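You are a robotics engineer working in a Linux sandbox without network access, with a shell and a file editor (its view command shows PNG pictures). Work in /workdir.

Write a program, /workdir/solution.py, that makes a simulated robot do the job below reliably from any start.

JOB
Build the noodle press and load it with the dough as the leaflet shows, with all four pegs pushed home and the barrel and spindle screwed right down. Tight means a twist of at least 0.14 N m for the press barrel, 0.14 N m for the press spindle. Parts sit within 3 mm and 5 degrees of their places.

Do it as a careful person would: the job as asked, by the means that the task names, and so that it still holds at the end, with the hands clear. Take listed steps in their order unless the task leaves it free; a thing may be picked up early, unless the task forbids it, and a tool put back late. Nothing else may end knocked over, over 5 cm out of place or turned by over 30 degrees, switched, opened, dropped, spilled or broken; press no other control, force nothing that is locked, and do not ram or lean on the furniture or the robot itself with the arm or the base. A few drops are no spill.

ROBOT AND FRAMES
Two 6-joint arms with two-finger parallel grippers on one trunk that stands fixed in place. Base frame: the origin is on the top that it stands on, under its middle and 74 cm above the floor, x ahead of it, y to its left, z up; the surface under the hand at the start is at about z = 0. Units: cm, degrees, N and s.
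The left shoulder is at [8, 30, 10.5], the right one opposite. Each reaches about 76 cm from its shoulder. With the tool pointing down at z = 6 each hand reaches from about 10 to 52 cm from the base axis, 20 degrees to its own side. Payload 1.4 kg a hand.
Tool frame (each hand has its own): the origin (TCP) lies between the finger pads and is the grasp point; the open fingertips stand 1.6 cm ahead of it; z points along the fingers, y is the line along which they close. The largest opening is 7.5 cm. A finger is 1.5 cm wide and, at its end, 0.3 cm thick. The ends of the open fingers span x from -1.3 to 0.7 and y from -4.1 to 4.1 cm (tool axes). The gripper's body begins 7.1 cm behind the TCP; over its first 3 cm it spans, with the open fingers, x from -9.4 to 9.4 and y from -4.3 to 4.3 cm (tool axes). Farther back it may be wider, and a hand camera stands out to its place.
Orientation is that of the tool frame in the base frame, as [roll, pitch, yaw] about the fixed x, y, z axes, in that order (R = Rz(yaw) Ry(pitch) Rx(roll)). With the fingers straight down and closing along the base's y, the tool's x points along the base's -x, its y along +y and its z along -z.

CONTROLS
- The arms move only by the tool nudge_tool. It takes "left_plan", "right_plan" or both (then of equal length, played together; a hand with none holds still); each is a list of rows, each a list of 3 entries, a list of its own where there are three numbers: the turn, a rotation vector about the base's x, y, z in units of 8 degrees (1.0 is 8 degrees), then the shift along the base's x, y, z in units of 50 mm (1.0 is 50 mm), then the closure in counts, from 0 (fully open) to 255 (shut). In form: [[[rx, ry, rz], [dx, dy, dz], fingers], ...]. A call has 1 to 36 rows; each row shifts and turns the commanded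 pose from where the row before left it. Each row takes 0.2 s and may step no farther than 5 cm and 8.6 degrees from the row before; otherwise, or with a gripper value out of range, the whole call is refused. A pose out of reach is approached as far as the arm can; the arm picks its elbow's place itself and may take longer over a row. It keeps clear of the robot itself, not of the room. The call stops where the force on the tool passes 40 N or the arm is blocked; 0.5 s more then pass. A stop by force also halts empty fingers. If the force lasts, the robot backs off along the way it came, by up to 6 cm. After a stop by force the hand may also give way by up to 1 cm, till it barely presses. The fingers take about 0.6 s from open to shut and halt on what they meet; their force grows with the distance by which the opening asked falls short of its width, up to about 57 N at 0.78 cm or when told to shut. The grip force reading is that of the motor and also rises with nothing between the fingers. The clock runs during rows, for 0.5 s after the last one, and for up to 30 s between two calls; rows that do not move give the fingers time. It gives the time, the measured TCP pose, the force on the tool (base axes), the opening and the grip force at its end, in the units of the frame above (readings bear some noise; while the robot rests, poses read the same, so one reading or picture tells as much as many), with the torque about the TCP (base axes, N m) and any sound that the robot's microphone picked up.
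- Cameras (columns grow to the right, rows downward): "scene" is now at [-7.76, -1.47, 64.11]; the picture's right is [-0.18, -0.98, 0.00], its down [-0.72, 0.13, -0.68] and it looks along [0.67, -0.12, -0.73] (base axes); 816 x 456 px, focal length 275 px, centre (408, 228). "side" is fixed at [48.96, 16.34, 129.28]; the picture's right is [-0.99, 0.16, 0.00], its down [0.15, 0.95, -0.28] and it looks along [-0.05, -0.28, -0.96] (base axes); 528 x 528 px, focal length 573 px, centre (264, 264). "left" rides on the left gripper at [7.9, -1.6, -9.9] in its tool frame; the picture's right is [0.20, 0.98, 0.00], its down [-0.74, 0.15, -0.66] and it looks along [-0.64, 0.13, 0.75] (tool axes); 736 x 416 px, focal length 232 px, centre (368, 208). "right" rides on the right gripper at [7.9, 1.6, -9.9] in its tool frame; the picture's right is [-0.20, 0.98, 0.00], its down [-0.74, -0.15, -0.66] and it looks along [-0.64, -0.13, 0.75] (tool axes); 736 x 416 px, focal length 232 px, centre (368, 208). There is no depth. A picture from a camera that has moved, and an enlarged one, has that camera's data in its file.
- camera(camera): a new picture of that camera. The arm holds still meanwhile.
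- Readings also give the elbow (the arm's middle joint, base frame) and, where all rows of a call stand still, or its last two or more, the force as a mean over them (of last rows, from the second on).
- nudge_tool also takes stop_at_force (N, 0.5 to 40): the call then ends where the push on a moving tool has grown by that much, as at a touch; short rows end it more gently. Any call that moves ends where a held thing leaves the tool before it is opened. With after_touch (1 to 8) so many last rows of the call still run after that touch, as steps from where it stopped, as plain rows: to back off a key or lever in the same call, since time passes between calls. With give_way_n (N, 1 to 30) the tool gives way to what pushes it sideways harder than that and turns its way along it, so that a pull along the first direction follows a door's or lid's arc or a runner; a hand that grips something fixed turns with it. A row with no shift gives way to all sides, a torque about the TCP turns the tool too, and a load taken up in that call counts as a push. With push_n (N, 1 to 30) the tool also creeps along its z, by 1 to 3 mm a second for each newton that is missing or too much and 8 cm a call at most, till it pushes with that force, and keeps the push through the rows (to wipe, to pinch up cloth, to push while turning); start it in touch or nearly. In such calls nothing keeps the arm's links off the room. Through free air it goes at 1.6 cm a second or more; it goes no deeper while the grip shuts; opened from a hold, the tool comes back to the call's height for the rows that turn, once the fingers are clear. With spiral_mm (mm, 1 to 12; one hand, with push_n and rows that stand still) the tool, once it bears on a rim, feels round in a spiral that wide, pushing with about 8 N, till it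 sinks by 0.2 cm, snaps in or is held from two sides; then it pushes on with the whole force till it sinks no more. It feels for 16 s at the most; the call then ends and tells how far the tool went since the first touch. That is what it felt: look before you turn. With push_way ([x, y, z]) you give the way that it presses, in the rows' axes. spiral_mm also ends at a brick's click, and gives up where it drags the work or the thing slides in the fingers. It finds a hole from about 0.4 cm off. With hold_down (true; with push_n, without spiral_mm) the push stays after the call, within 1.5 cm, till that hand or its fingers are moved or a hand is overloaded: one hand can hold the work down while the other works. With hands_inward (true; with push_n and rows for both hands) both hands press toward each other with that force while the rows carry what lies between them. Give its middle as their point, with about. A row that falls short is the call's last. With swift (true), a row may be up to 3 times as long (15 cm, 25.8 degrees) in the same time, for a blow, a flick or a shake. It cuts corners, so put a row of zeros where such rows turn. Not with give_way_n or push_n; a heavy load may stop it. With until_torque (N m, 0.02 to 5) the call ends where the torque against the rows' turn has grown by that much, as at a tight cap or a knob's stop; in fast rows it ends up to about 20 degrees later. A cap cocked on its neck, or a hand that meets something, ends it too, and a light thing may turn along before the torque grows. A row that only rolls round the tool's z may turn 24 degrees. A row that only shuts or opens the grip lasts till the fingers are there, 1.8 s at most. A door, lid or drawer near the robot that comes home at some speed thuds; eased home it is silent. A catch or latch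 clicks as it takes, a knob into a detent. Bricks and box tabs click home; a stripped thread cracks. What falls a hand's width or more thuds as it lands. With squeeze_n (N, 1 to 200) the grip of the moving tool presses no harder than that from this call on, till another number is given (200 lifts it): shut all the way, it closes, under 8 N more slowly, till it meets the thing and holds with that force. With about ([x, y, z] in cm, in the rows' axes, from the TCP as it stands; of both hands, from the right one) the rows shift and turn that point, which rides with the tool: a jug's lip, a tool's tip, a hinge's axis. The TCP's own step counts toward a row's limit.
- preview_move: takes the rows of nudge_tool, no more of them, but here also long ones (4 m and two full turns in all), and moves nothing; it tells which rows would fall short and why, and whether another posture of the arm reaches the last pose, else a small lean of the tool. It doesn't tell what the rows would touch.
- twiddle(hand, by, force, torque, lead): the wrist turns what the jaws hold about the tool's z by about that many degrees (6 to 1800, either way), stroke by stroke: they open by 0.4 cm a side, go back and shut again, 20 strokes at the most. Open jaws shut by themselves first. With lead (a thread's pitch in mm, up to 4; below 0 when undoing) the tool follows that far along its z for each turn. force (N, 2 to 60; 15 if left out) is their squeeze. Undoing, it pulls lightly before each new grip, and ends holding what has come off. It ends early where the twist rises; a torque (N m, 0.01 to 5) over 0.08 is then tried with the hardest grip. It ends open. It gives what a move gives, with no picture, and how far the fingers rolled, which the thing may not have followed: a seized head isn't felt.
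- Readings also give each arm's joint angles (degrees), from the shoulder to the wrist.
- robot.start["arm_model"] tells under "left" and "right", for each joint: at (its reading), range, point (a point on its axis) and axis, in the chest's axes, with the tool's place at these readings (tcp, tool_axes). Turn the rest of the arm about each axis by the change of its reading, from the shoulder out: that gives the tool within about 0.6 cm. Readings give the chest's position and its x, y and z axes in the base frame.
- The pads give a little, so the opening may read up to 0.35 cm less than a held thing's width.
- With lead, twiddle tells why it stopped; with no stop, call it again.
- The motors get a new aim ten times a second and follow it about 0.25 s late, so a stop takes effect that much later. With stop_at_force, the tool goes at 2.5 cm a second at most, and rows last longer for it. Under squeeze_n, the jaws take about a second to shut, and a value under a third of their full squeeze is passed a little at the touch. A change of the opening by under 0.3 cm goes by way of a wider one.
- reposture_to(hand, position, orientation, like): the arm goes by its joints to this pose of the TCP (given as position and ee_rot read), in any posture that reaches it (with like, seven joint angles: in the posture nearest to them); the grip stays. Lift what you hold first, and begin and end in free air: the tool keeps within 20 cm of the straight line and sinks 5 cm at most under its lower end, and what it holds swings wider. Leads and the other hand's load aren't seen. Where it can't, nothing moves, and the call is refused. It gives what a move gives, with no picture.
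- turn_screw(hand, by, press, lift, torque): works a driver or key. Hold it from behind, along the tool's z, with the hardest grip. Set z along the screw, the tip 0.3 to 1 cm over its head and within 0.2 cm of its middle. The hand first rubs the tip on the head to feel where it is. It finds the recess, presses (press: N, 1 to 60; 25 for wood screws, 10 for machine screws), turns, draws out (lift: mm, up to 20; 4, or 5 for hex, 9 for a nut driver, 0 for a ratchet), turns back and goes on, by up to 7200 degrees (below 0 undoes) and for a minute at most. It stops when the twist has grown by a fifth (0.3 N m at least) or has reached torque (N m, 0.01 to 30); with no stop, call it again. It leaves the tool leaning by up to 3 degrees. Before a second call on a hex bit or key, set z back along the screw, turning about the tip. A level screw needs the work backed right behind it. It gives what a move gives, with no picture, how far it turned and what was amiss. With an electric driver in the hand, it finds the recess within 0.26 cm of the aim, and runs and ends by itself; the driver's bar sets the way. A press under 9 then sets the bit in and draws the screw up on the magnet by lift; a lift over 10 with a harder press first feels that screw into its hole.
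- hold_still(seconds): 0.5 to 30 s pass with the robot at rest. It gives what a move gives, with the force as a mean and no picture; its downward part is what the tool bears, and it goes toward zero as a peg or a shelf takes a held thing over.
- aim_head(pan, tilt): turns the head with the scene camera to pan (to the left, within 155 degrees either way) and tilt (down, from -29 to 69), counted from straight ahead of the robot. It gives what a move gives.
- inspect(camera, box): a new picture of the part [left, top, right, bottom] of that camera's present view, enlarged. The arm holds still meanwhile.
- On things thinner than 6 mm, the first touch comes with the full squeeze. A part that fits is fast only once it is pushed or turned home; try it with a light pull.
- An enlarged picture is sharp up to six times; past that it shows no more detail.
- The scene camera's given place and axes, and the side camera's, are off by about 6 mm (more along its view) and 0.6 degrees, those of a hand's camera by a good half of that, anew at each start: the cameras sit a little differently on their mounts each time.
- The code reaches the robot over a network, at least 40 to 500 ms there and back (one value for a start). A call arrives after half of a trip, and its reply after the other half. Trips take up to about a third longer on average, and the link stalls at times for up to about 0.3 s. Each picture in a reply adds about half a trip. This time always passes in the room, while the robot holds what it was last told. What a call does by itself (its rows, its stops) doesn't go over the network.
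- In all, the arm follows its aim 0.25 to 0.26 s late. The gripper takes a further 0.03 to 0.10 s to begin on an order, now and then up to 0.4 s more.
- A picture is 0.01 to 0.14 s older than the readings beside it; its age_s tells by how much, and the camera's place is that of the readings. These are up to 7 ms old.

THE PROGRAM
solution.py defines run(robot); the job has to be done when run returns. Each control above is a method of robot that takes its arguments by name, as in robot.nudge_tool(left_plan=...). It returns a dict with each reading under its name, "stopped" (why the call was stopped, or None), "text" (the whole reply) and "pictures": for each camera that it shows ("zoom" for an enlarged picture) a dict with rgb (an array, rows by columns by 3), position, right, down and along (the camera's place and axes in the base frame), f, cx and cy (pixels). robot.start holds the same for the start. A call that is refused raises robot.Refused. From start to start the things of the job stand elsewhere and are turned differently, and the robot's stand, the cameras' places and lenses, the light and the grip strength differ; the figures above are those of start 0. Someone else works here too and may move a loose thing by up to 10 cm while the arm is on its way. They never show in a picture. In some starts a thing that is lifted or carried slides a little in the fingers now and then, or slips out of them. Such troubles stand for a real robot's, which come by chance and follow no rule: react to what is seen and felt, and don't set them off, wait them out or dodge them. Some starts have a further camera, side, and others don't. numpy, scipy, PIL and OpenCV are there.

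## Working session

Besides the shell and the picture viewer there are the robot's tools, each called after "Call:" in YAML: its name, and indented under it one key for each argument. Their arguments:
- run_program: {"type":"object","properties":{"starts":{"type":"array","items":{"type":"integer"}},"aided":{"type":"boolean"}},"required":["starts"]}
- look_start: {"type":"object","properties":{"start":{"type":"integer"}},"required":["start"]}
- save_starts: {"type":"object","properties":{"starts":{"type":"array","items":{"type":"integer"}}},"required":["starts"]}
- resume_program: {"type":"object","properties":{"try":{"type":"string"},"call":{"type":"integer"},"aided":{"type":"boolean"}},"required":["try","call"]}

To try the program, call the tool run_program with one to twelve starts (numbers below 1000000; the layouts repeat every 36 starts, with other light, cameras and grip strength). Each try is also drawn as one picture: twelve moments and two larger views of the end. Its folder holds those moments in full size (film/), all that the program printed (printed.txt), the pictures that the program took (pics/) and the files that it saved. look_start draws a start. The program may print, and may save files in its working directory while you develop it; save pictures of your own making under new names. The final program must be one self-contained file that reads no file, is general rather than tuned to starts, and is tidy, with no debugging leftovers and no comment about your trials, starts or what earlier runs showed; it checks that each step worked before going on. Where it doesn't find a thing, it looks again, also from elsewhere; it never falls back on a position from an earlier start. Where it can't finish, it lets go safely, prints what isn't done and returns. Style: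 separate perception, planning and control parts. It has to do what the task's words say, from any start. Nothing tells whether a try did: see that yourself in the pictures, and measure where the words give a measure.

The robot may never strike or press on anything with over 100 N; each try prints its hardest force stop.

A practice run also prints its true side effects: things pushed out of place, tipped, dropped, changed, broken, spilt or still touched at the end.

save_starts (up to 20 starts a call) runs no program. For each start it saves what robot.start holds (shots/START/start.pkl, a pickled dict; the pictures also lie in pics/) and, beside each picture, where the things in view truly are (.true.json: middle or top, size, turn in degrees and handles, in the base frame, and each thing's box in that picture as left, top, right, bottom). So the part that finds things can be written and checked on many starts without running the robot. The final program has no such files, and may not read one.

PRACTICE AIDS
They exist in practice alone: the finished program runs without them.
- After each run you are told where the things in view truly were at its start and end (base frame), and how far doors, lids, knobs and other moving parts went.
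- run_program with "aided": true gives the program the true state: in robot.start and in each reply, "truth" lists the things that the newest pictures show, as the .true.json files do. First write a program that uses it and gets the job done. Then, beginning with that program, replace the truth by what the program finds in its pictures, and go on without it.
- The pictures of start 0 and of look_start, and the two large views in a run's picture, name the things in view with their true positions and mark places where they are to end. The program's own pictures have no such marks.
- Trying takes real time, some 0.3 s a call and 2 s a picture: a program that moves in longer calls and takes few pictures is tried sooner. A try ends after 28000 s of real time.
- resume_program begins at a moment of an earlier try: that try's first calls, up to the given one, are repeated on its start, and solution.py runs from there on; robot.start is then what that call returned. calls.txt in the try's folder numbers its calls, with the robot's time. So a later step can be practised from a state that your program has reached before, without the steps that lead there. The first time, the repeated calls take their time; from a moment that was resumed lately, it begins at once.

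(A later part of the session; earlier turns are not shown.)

View /workdir/pics/leaf.png

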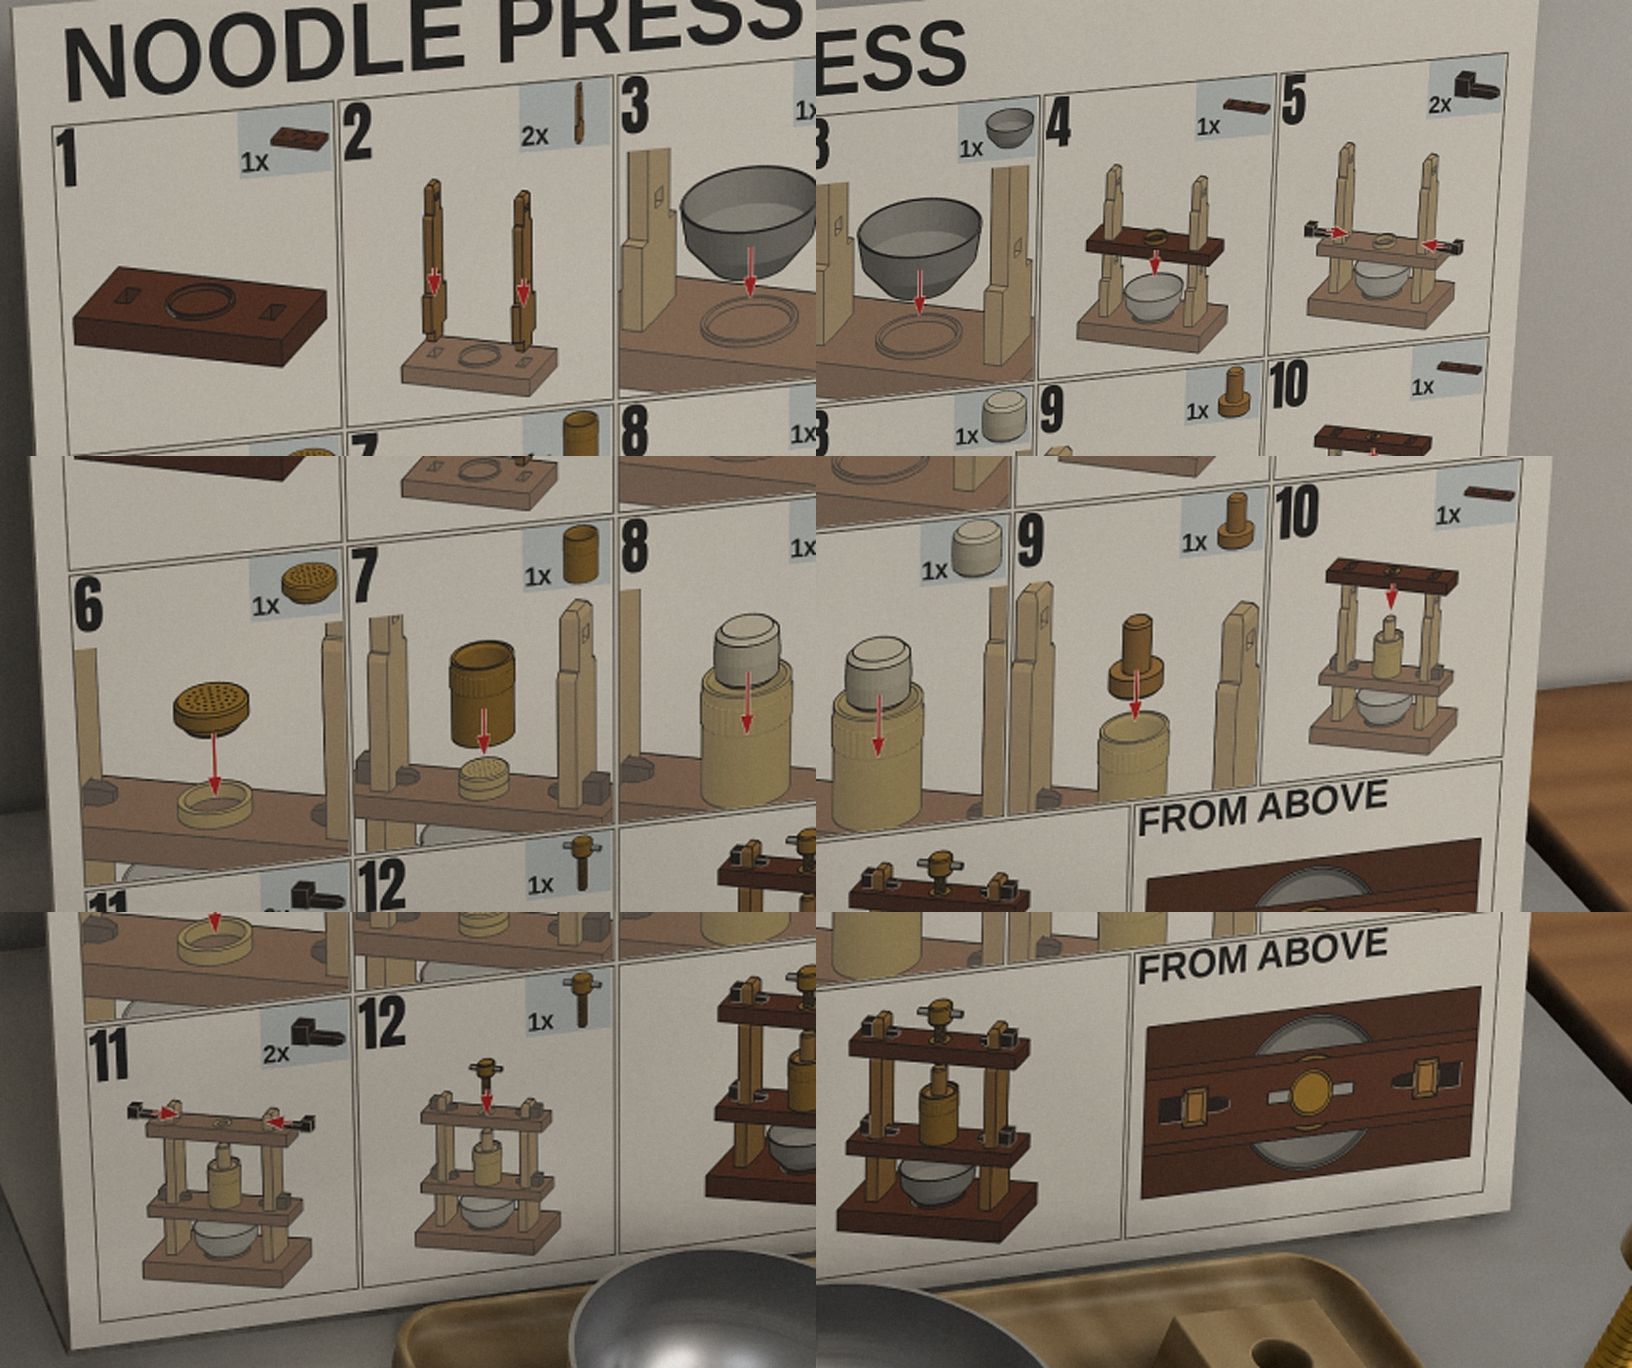

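```bash
cd /workdir; ls shots/3 shots/3/pics; python3 -c "
from PIL import Image
for part in range(2):
  o=Image.new('RGB',(2*816,5*456//1))
  for k in range(10):
    o.paste(Image.open('shots/%d/pics/000_scene.png'%(k+10*part)),((k%2)*816,(k//2)*456))
  o.save('pics/all%d.png'%part)
import json,pickle
for k in range(20):
  s=pickle.load(open('shots/%d/start.pkl'%k,'rb'))
  t=json.load(open('shots/%d/pics/000_scene.true.json'%k))['things']
  print(k,s['left_position'],s['right_position'],s['head pan, tilt'],list(s['pictures']),s['pictures']['scene']['position'],s['pictures']['scene']['f'],s['pictures']['left']['f'])
  print('   ',' | '.join('%s %s %s%s'%(x['name'].split()[-1],x['centre'],int(x['yaw']),' T%s'%x['tilt'] if x['tilt'] else '') for x in t))
"
```

```text
shots/3:
pics
start.pkl

shots/3/pics:
000_left.json
000_left.png
000_left.true.json
000_right.json
000_right.png
000_right.true.json
000_scene.json
000_scene.png
000_scene.true.json
000_side.json
000_side.png
000_side.true.json
0 [30.47, 29.68, 13.0] [18.94, -62.76, 12.18] [-10.1, 46.9] ['scene', 'right', 'left', 'side'] [-7.76 -1.47 64.11] 274.6 232.3
    base [55.2, -8.8, 1.6] 91 | post [48.8, 22.8, 13.3] -94 | post [48.2, 13.8, 13.3] -94 | bowl [46.7, -42.0, 2.7] -90 | bed [39.0, 19.0, 1.8] -94 | die [47.9, -24.3, 0.8] 87 | dough [33.8, -54.2, 1.9] 6 | plunger [24.0, -25.1, 2.4] -163 | beam [31.8, 18.9, 1.5] -92 | peg [28.2, -43.5, 1.4] 52 | peg [24.2, -50.4, 1.4] 31 | peg [14.5, -35.8, 0.9] 85 | peg [12.8, -56.0, 0.9] 31 | barrel [37.9, -44.9, 3.6] -89 | spindle [47.7, -65.7, 3.9] -16 | tray [37.5, 19.1, 1.4] -94
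1 [39.69, 29.66, 12.59] [39.7, -29.68, 10.75] [1.5, 64.1] ['scene', 'right', 'left', 'side'] [-9.57  0.16 61.87] 319.1 232.3
    base [17.2, 13.3, 1.6] 174 | post [53.9, 57.1, 13.3] -88 | post [54.2, 48.1, 13.3] -88 | bowl [52.0, 23.6, 2.2] 31 | bed [44.6, 52.3, 1.8] -88 | die [46.7, -37.9, 0.8] -79 | dough [32.9, -24.2, 1.9] 102 | plunger [47.0, -11.1, 2.9] -157 | beam [31.9, 51.5, 1.5] -78 | peg [28.7, -17.8, 1.4] -90 | peg [28.7, -23.7, 1.4] 90 | peg [12.3, -10.3, 0.9] -156 | peg [10.2, -16.3, 0.9] 82 | barrel [37.3, -16.2, 3.6] -178 | spindle [44.7, -25.9, 4.4] -94 | tray [37.2, -17.5, 1.6] -90
2 [30.53, 29.7, 12.65] [18.9, -62.78, 12.12] [-24.5, 57.2] ['scene', 'right', 'left', 'side'] [-9.36 -3.03 62.71] 273.8 232.3
    base [38.5, -13.6, 1.6] -93 | post [48.6, 24.2, 13.3] -91 | post [48.5, 15.2, 13.3] -91 | bowl [47.7, -39.9, 2.7] 93 | bed [53.5, -3.7, 1.3] -111 | die [24.7, -18.6, 0.8] 81 | dough [35.7, -56.0, 1.9] -90 | plunger [20.1, -27.3, 2.4] -151 | beam [33.6, 19.1, 1.5] -46 | peg [28.7, -47.8, 1.4] -90 | peg [32.0, -67.1, 0.9] 41 | peg [18.3, -53.2, 0.9] 116 | peg [2.8, -50.1, 0.9] -172 | barrel [37.4, -49.9, 3.6] 71 | spindle [40.6, -66.2, 3.9] 36 | tray [37.5, 19.8, 1.4] -91
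3 [39.69, 29.66, 11.67] [39.65, -29.67, 12.2] [17.8, 55.6] ['scene', 'right', 'left', 'side'] [-8.88  2.28 62.91] 299.7 232.3
    base [41.2, 19.3, 1.6] -141 | post [46.7, 54.5, 13.3] -88 | post [47.1, 45.6, 13.3] -88 | bowl [46.7, -12.0, 2.7] -90 | bed [31.7, 47.5, 1.8] 150 | die [48.4, -0.9, 0.8] -37 | dough [32.8, -37.4, 1.4] -135 | plunger [28.7, -1.4, 2.4] 99 | beam [22.5, 15.4, 1.0] -90 | peg [28.7, -17.8, 1.4] -90 | peg [31.2, -26.9, 1.4] 146 | peg [12.6, -12.9, 0.9] 81 | peg [22.7, -35.1, 0.9] 39 | barrel [35.1, -15.3, 3.6] 37 | spindle [44.9, -26.7, 4.4] -26 | tray [37.2, -17.5, 1.6] -90
4 [39.63, 29.66, 11.69] [39.68, -29.69, 12.2] [6.7, 52.0] ['scene', 'right', 'left', 'side'] [-8.18  0.92 63.39] 292.9 232.3
    base [53.3, 17.3, 1.6] -162 | post [48.8, 48.6, 13.3] -92 | post [48.6, 39.6, 13.3] -92 | bowl [24.0, 1.1, 2.2] -81 | bed [26.7, 20.9, 1.3] 180 | die [8.6, -7.6, 0.8] 124 | dough [29.4, -43.2, 1.4] -40 | plunger [41.4, -40.4, 2.4] -23 | beam [25.3, 45.3, 1.5] 81 | peg [25.6, -22.6, 1.4] 88 | peg [25.1, -29.7, 1.4] -65 | peg [23.7, -16.9, 1.4] 31 | peg [5.2, -16.1, 0.9] -92 | barrel [30.7, -22.5, 3.6] -90 | spindle [41.7, -27.1, 4.4] -136 | tray [32.2, -22.5, 1.6] -90
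5 [39.7, 29.65, 11.61] [39.62, -29.64, 12.17] [7.4, 49.2] ['scene', 'right', 'left', 'side'] [-7.91  1.05 63.78] 293.1 232.3
    base [32.8, 12.5, 1.6] 124 | post [52.2, 52.2, 13.3] -96 | post [51.2, 43.3, 13.3] -96 | bowl [46.7, -12.0, 2.7] -90 | bed [42.3, 48.8, 1.8] -96 | die [57.8, 18.2, 0.8] 78 | dough [31.1, -34.5, 1.4] 87 | plunger [15.1, 6.8, 2.4] 98 | beam [33.3, 49.8, 1.5] -96 | peg [28.3, -12.6, 1.4] 167 | peg [28.7, -23.7, 1.4] 90 | peg [11.4, -12.3, 0.9] 77 | peg [23.8, -23.5, 1.4] -103 | barrel [35.7, -17.5, 3.6] -90 | spindle [42.3, -32.9, 3.9] -111 | tray [37.2, -17.5, 1.6] -90
6 [30.42, 29.74, 13.86] [18.9, -62.83, 12.18] [-2.3, 57.2] ['scene', 'right', 'left', 'side'] [-8.71 -0.29 62.7 ] 366.7 232.3
    base [50.1, 1.9, 1.6] -5 | post [45.5, 32.7, 13.3] -99 | post [44.0, 23.9, 13.3] -99 | bowl [46.7, -32.0, 2.7] -90 | bed [35.4, 29.9, 1.8] -99 | die [36.9, -21.4, 0.8] 58 | dough [39.8, -56.9, 1.4] 19 | plunger [28.3, -11.4, 2.4] -138 | beam [18.5, 1.9, 1.0] -10 | peg [28.7, -37.8, 1.4] -90 | peg [25.0, -45.6, 1.4] -61 | peg [22.6, -31.9, 1.4] 88 | peg [14.0, -42.1, 0.9] 105 | barrel [34.6, -41.5, 3.6] -97 | spindle [41.6, -49.2, 4.4] -41 | tray [33.9, 30.1, 1.4] -99
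7 [39.64, 29.7, 11.65] [39.79, -29.64, 12.18] [-0.2, 61.2] ['scene', 'right', 'left', 'side'] [-9.200e+00 -3.000e-02  6.219e+01] 356.7 232.3
    base [33.9, 15.8, 1.6] 89 | post [48.9, 63.2, 13.3] -85 | post [49.7, 54.2, 13.3] -85 | bowl [41.7, -7.0, 2.7] -90 | bed [39.8, 58.0, 1.8] -85 | die [28.9, -27.5, 0.8] -33 | dough [30.7, -21.0, 1.9] -90 | plunger [45.4, 16.7, 2.4] 103 | beam [32.3, 33.7, 1.0] -4 | peg [26.5, -4.3, 1.4] 33 | peg [23.7, -18.7, 1.4] 90 | peg [19.9, -7.2, 1.4] 171 | peg [18.1, -21.0, 1.4] 128 | barrel [37.3, -16.4, 3.6] 168 | spindle [41.7, -26.2, 3.9] 133 | tray [32.2, -12.5, 1.6] -90
8 [39.68, 29.68, 11.29] [39.84, -29.65, 12.1] [7.3, 47.1] ['scene', 'right', 'left', 'side'] [-7.71  1.06 64.07] 373.6 232.3
    base [45.4, 24.8, 1.6] -140 | post [48.7, 56.5, 13.3] -97 | post [47.6, 47.5, 13.3] -97 | bowl [23.3, 11.7, 2.2] 127 | bed [38.8, 53.2, 1.8] -97 | die [39.2, -4.5, 1.3] 57 | dough [30.7, -21.0, 1.9] -90 | plunger [36.7, 6.4, 2.4] -148 | beam [27.6, 54.4, 1.5] 82 | peg [24.3, -18.1, 1.4] -17 | peg [31.3, -32.5, 0.9] -39 | peg [18.7, -12.8, 1.4] -90 | peg [23.6, -32.3, 0.9] -113 | barrel [30.7, -12.5, 3.6] -90 | spindle [39.9, -21.6, 4.4] -40 | tray [32.2, -12.5, 1.6] -90
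9 [30.54, 41.42, 12.09] [39.65, -29.65, 12.24] [17.2, 52.3] ['scene', 'right', 'left', 'side'] [-8.51  2.31 63.34] 275.6 232.3
    base [40.0, 15.5, 1.6] 43 | post [51.6, 47.4, 13.3] -105 | post [49.3, 38.7, 13.3] -105 | bowl [48.0, -14.6, 2.7] -4 | bed [41.3, 45.6, 1.8] -105 | die [34.5, -31.6, 1.3] 176 | dough [40.7, -33.2, 1.9] -52 | plunger [17.7, -32.2, 2.4] -143 | beam [32.6, 47.9, 1.5] -105 | peg [28.7, -22.8, 1.4] -90 | peg [28.7, -33.0, 1.4] -168 | peg [10.9, -13.6, 0.9] 23 | peg [22.8, -24.3, 1.4] -156 | barrel [35.7, -22.5, 3.6] -90 | spindle [43.8, -24.7, 4.4] 86 | tray [37.2, -22.5, 1.6] -90
10 [27.13, 46.6, 12.19] [39.63, -29.65, 12.31] [7.0, 55.8] ['scene', 'right', 'left', 'side'] [-8.59  0.91 62.88] 316.7 232.3
    base [58.8, 24.8, 1.6] -83 | post [47.6, 57.2, 13.3] -90 | post [47.7, 48.2, 13.3] -90 | bowl [37.7, 5.6, 2.2] -27 | bed [38.2, 52.6, 1.8] -90 | die [11.7, -15.9, 0.8] 113 | dough [38.3, -24.0, 1.9] 67 | plunger [43.1, 26.8, 2.4] -156 | beam [29.2, 52.5, 1.5] -90 | peg [28.7, -17.8, 1.4] -90 | peg [26.4, -29.2, 1.4] -3 | peg [12.3, -7.4, 0.9] -160 | peg [23.3, -21.2, 1.4] 67 | barrel [35.7, -17.5, 3.6] -90 | spindle [37.6, -35.5, 3.9] -125 | tray [37.2, -17.5, 1.6] -90
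11 [39.63, 29.65, 11.66] [39.79, -29.65, 12.17] [10.2, 51.9] ['scene', 'right', 'left', 'side'] [-8.24  1.4  63.39] 300.8 232.3
    base [33.2, 16.3, 1.6] -178 | post [46.4, 60.6, 13.3] -86 | post [47.0, 51.6, 13.3] -86 | bowl [46.7, -7.0, 2.7] -90 | bed [30.6, 58.6, 1.8] 28 | die [12.9, -2.6, 0.8] -116 | dough [38.3, -32.3, 1.4] -169 | plunger [30.3, -2.9, 2.9] 129 | beam [34.0, 31.7, 1.0] -4 | peg [28.7, -12.8, 1.4] -90 | peg [26.7, -20.9, 1.4] 144 | peg [22.9, -10.9, 1.4] -136 | peg [9.1, -15.2, 0.9] -133 | barrel [34.3, -15.7, 3.6] 42 | spindle [44.3, -30.5, 3.9] 95 | tray [37.2, -12.5, 1.6] -90
12 [38.72, 22.08, 12.61] [39.5, -29.69, 12.28] [-9.6, 51.7] ['scene', 'right', 'left', 'side'] [-8.21 -1.32 63.42] 342.6 232.3
    base [44.9, 0.8, 1.6] -121 | post [50.9, 34.4, 13.3] -94 | post [50.3, 25.4, 13.3] -94 | bowl [45.5, -27.8, 2.7] -94 | bed [41.1, 30.5, 1.8] -94 | die [34.9, -32.2, 1.3] -62 | dough [38.8, -59.5, 1.4] -24 | plunger [24.2, -7.0, 2.4] 73 | beam [32.1, 31.1, 1.5] -94 | peg [27.9, -37.6, 1.4] 98 | peg [27.4, -45.5, 1.4] 32 | peg [22.2, -35.8, 1.4] -88 | peg [9.5, -45.7, 0.9] -166 | barrel [35.4, -42.0, 3.6] -47 | spindle [46.4, -46.1, 4.4] 164 | tray [35.6, -35.0, 1.6] -88
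13 [30.43, 29.75, 13.22] [39.88, -29.67, 12.07] [-17.4, 48.5] ['scene', 'right', 'left', 'side'] [-8.16 -2.46 63.87] 308.2 232.3
    base [35.8, -9.7, 1.6] 164 | post [47.5, 25.6, 13.3] -91 | post [47.4, 16.6, 13.3] -91 | bowl [27.1, -27.3, 2.2] -56 | bed [38.0, 21.2, 1.8] -91 | die [45.5, -23.5, 0.8] 179 | dough [34.2, -65.4, 1.4] 11 | plunger [44.2, -30.7, 2.4] 179 | beam [29.0, 21.3, 1.5] -91 | peg [29.7, -51.3, 1.4] 34 | peg [29.9, -58.1, 1.4] 145 | peg [10.1, -44.9, 0.9] -37 | peg [15.0, -63.8, 0.9] 121 | barrel [35.7, -47.5, 3.6] -90 | spindle [48.6, -66.9, 3.9] 114 | tray [36.5, 21.2, 1.4] -91
14 [30.68, 29.68, 12.09] [16.03, -54.02, 12.38] [-4.7, 54.5] ['scene', 'right', 'left', 'side'] [-8.42 -0.61 63.05] 273.1 232.3
    base [35.6, -9.9, 1.6] 52 | post [47.9, 30.5, 13.3] -94 | post [47.3, 21.5, 13.3] -94 | bowl [47.7, -30.3, 2.7] 8 | bed [38.1, 26.6, 1.8] -94 | die [13.1, -14.1, 0.8] 94 | dough [41.1, -59.5, 1.4] 92 | plunger [18.5, -2.9, 2.4] 63 | beam [19.7, 10.8, 1.0] 164 | peg [28.7, -37.8, 1.4] -90 | peg [31.2, -46.4, 1.4] -156 | peg [11.5, -37.4, 0.9] 2 | peg [35.2, -59.9, 0.9] 123 | barrel [35.7, -37.5, 3.6] -90 | spindle [46.9, -51.5, 3.9] -24 | tray [36.6, 26.7, 1.4] -94
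15 [38.59, 22.12, 13.84] [39.64, -29.68, 12.16] [6.0, 53.9] ['scene', 'right', 'left', 'side'] [-8.37  0.8  63.14] 329.8 232.3
    base [20.6, 11.5, 1.6] 162 | post [47.1, 44.7, 13.3] -97 | post [46.0, 35.7, 13.3] -97 | bowl [46.7, -22.0, 2.7] -90 | bed [64.3, 44.7, 1.3] -88 | die [18.2, -6.9, 0.8] -52 | dough [42.6, -45.4, 1.4] 77 | plunger [14.0, -19.1, 2.4] 155 | beam [28.2, 42.5, 1.5] -97 | peg [28.7, -27.8, 1.4] -90 | peg [33.4, -50.6, 0.9] 5 | peg [23.7, -27.8, 1.4] -90 | peg [23.7, -33.7, 1.4] 90 | barrel [35.7, -27.5, 3.6] -90 | spindle [50.3, -41.7, 3.9] 83 | tray [37.2, -27.5, 1.6] -90
16 [39.76, 29.62, 10.55] [39.75, -29.69, 12.18] [17.5, 55.6] ['scene', 'right', 'left', 'side'] [-8.87  2.25 62.91] 360.4 232.3
    base [48.0, 17.7, 1.6] 172 | post [48.8, 53.8, 13.3] -94 | post [48.1, 44.8, 13.3] -94 | bowl [45.2, -12.2, 2.7] -99 | bed [31.2, 49.6, 1.8] -47 | die [32.6, -32.4, 0.8] -36 | dough [34.6, -24.9, 1.9] -138 | plunger [23.3, 4.8, 2.4] -5 | beam [22.8, 20.1, 1.0] -87 | peg [25.0, -17.6, 1.4] 68 | peg [23.7, -32.5, 0.9] 173 | peg [7.6, -8.7, 0.9] 38 | peg [14.0, -17.5, 0.9] 103 | barrel [35.7, -17.5, 3.6] -90 | spindle [49.9, -32.3, 3.9] 38 | tray [37.2, -17.5, 1.6] -90
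17 [30.46, 29.72, 13.21] [18.87, -62.8, 12.12] [-16.9, 55.8] ['scene', 'right', 'left', 'side'] [-8.87 -2.18 62.87] 293.6 232.3
    base [58.5, -12.7, 1.6] 15 | post [48.6, 27.6, 13.3] -72 | post [51.4, 19.0, 13.3] -72 | bowl [22.7, -9.1, 2.2] -145 | bed [41.0, 20.4, 1.8] -72 | die [43.5, -43.2, 1.3] 116 | dough [34.2, -58.2, 1.9] 151 | plunger [51.0, -50.9, 2.9] -85 | beam [32.4, 17.6, 1.5] -72 | peg [28.7, -47.8, 1.4] -90 | peg [39.5, -68.3, 0.9] 73 | peg [23.7, -47.8, 1.4] -90 | peg [14.5, -58.2, 0.9] -4 | barrel [34.0, -46.3, 3.6] -156 | spindle [43.4, -59.2, 2.1] 176 T88 | tray [39.6, 19.9, 1.4] -72
18 [30.44, 29.69, 13.94] [18.86, -62.71, 12.11] [-0.9, 55.0] ['scene', 'right', 'left', 'side'] [-8.46 -0.12 62.98] 355.2 232.3
    base [40.2, 3.6, 1.6] 176 | post [47.2, 37.3, 13.3] -104 | post [45.1, 28.6, 13.3] -104 | bowl [41.7, -27.0, 2.7] -90 | bed [36.9, 35.2, 1.8] -104 | die [10.5, 10.5, 0.8] 122 | dough [34.2, -53.4, 1.4] -120 | plunger [14.2, -8.5, 2.4] -179 | beam [28.2, 37.3, 1.5] -104 | peg [22.3, -35.4, 1.4] -156 | peg [25.2, -50.2, 0.9] 115 | peg [21.4, -40.8, 1.4] 46 | peg [13.3, -43.5, 0.9] 50 | barrel [29.1, -31.6, 3.6] 12 | spindle [40.7, -43.1, 4.4] -119 | tray [35.5, 35.6, 1.4] -104
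19 [38.38, 22.14, 14.37] [39.55, -29.68, 12.4] [4.9, 56.9] ['scene', 'right', 'left', 'side'] [-8.7   0.63 62.73] 376.4 232.3
    base [47.9, 13.3, 1.6] -17 | post [46.3, 43.1, 13.3] -101 | post [44.7, 34.3, 13.3] -101 | bowl [43.7, -5.0, 2.2] 173 | bed [19.7, -1.6, 1.3] -27 | die [32.0, -17.7, 1.3] 103 | dough [35.7, -36.0, 1.9] -90 | plunger [40.0, -47.5, 2.4] 88 | beam [27.3, 42.1, 1.5] -101 | peg [28.7, -27.8, 1.4] -90 | peg [29.7, -38.4, 1.4] -156 | peg [4.8, -16.4, 0.9] 57 | peg [32.8, -44.8, 0.9] -105 | barrel [33.8, -26.8, 3.6] 162 | spindle [42.7, -37.9, 4.4] -156 | tray [37.2, -27.5, 1.6] -90
```

View /workdir/pics/all0.png

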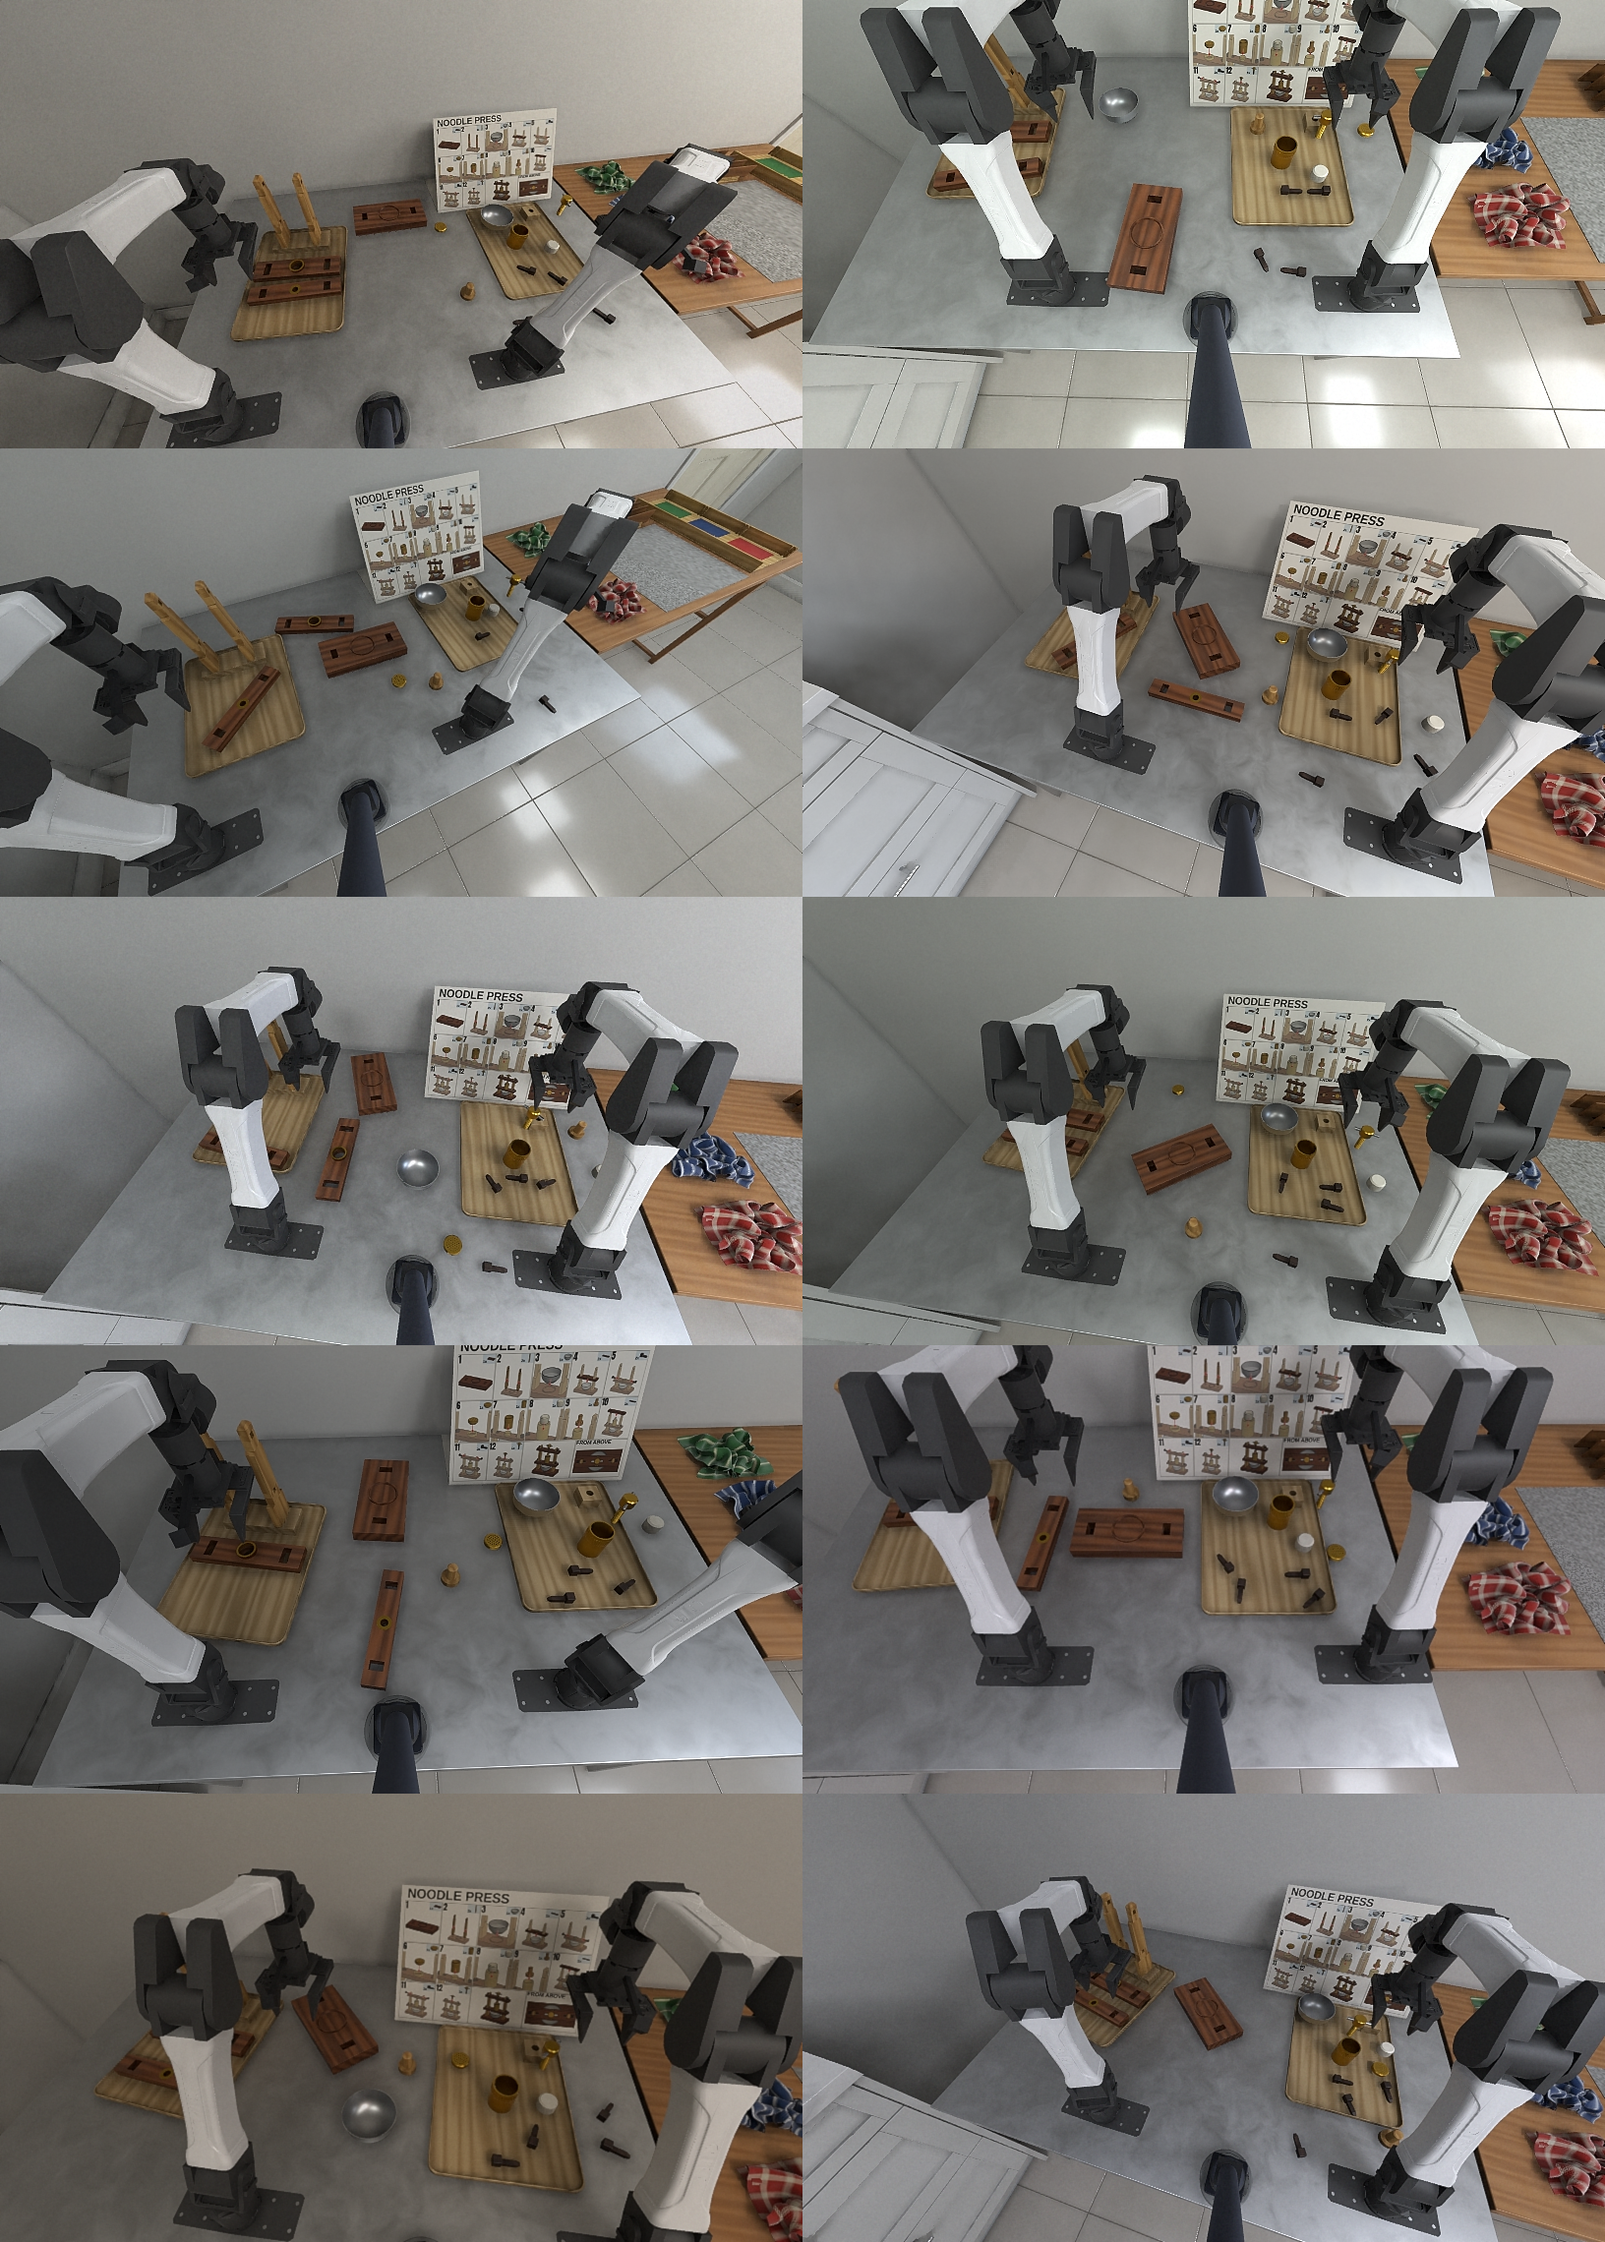

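Call:
save_starts:
  starts: [20,21,22,23,24,25]

```text
shots/20: start.pkl, pics/000_scene.true.json, pics/000_right.true.json, pics/000_left.true.json, pics/000_side.true.json
shots/21: start.pkl, pics/000_scene.true.json, pics/000_right.true.json, pics/000_left.true.json, pics/000_side.true.json
shots/22: start.pkl, pics/000_scene.true.json, pics/000_right.true.json, pics/000_left.true.json, pics/000_side.true.json
shots/23: start.pkl, pics/000_scene.true.json, pics/000_right.true.json, pics/000_left.true.json, pics/000_side.true.json
shots/24: start.pkl, pics/000_scene.true.json, pics/000_right.true.json, pics/000_left.true.json, pics/000_side.true.json
shots/25: start.pkl, pics/000_scene.true.json, pics/000_right.true.json, pics/000_left.true.json, pics/000_side.true.json
```

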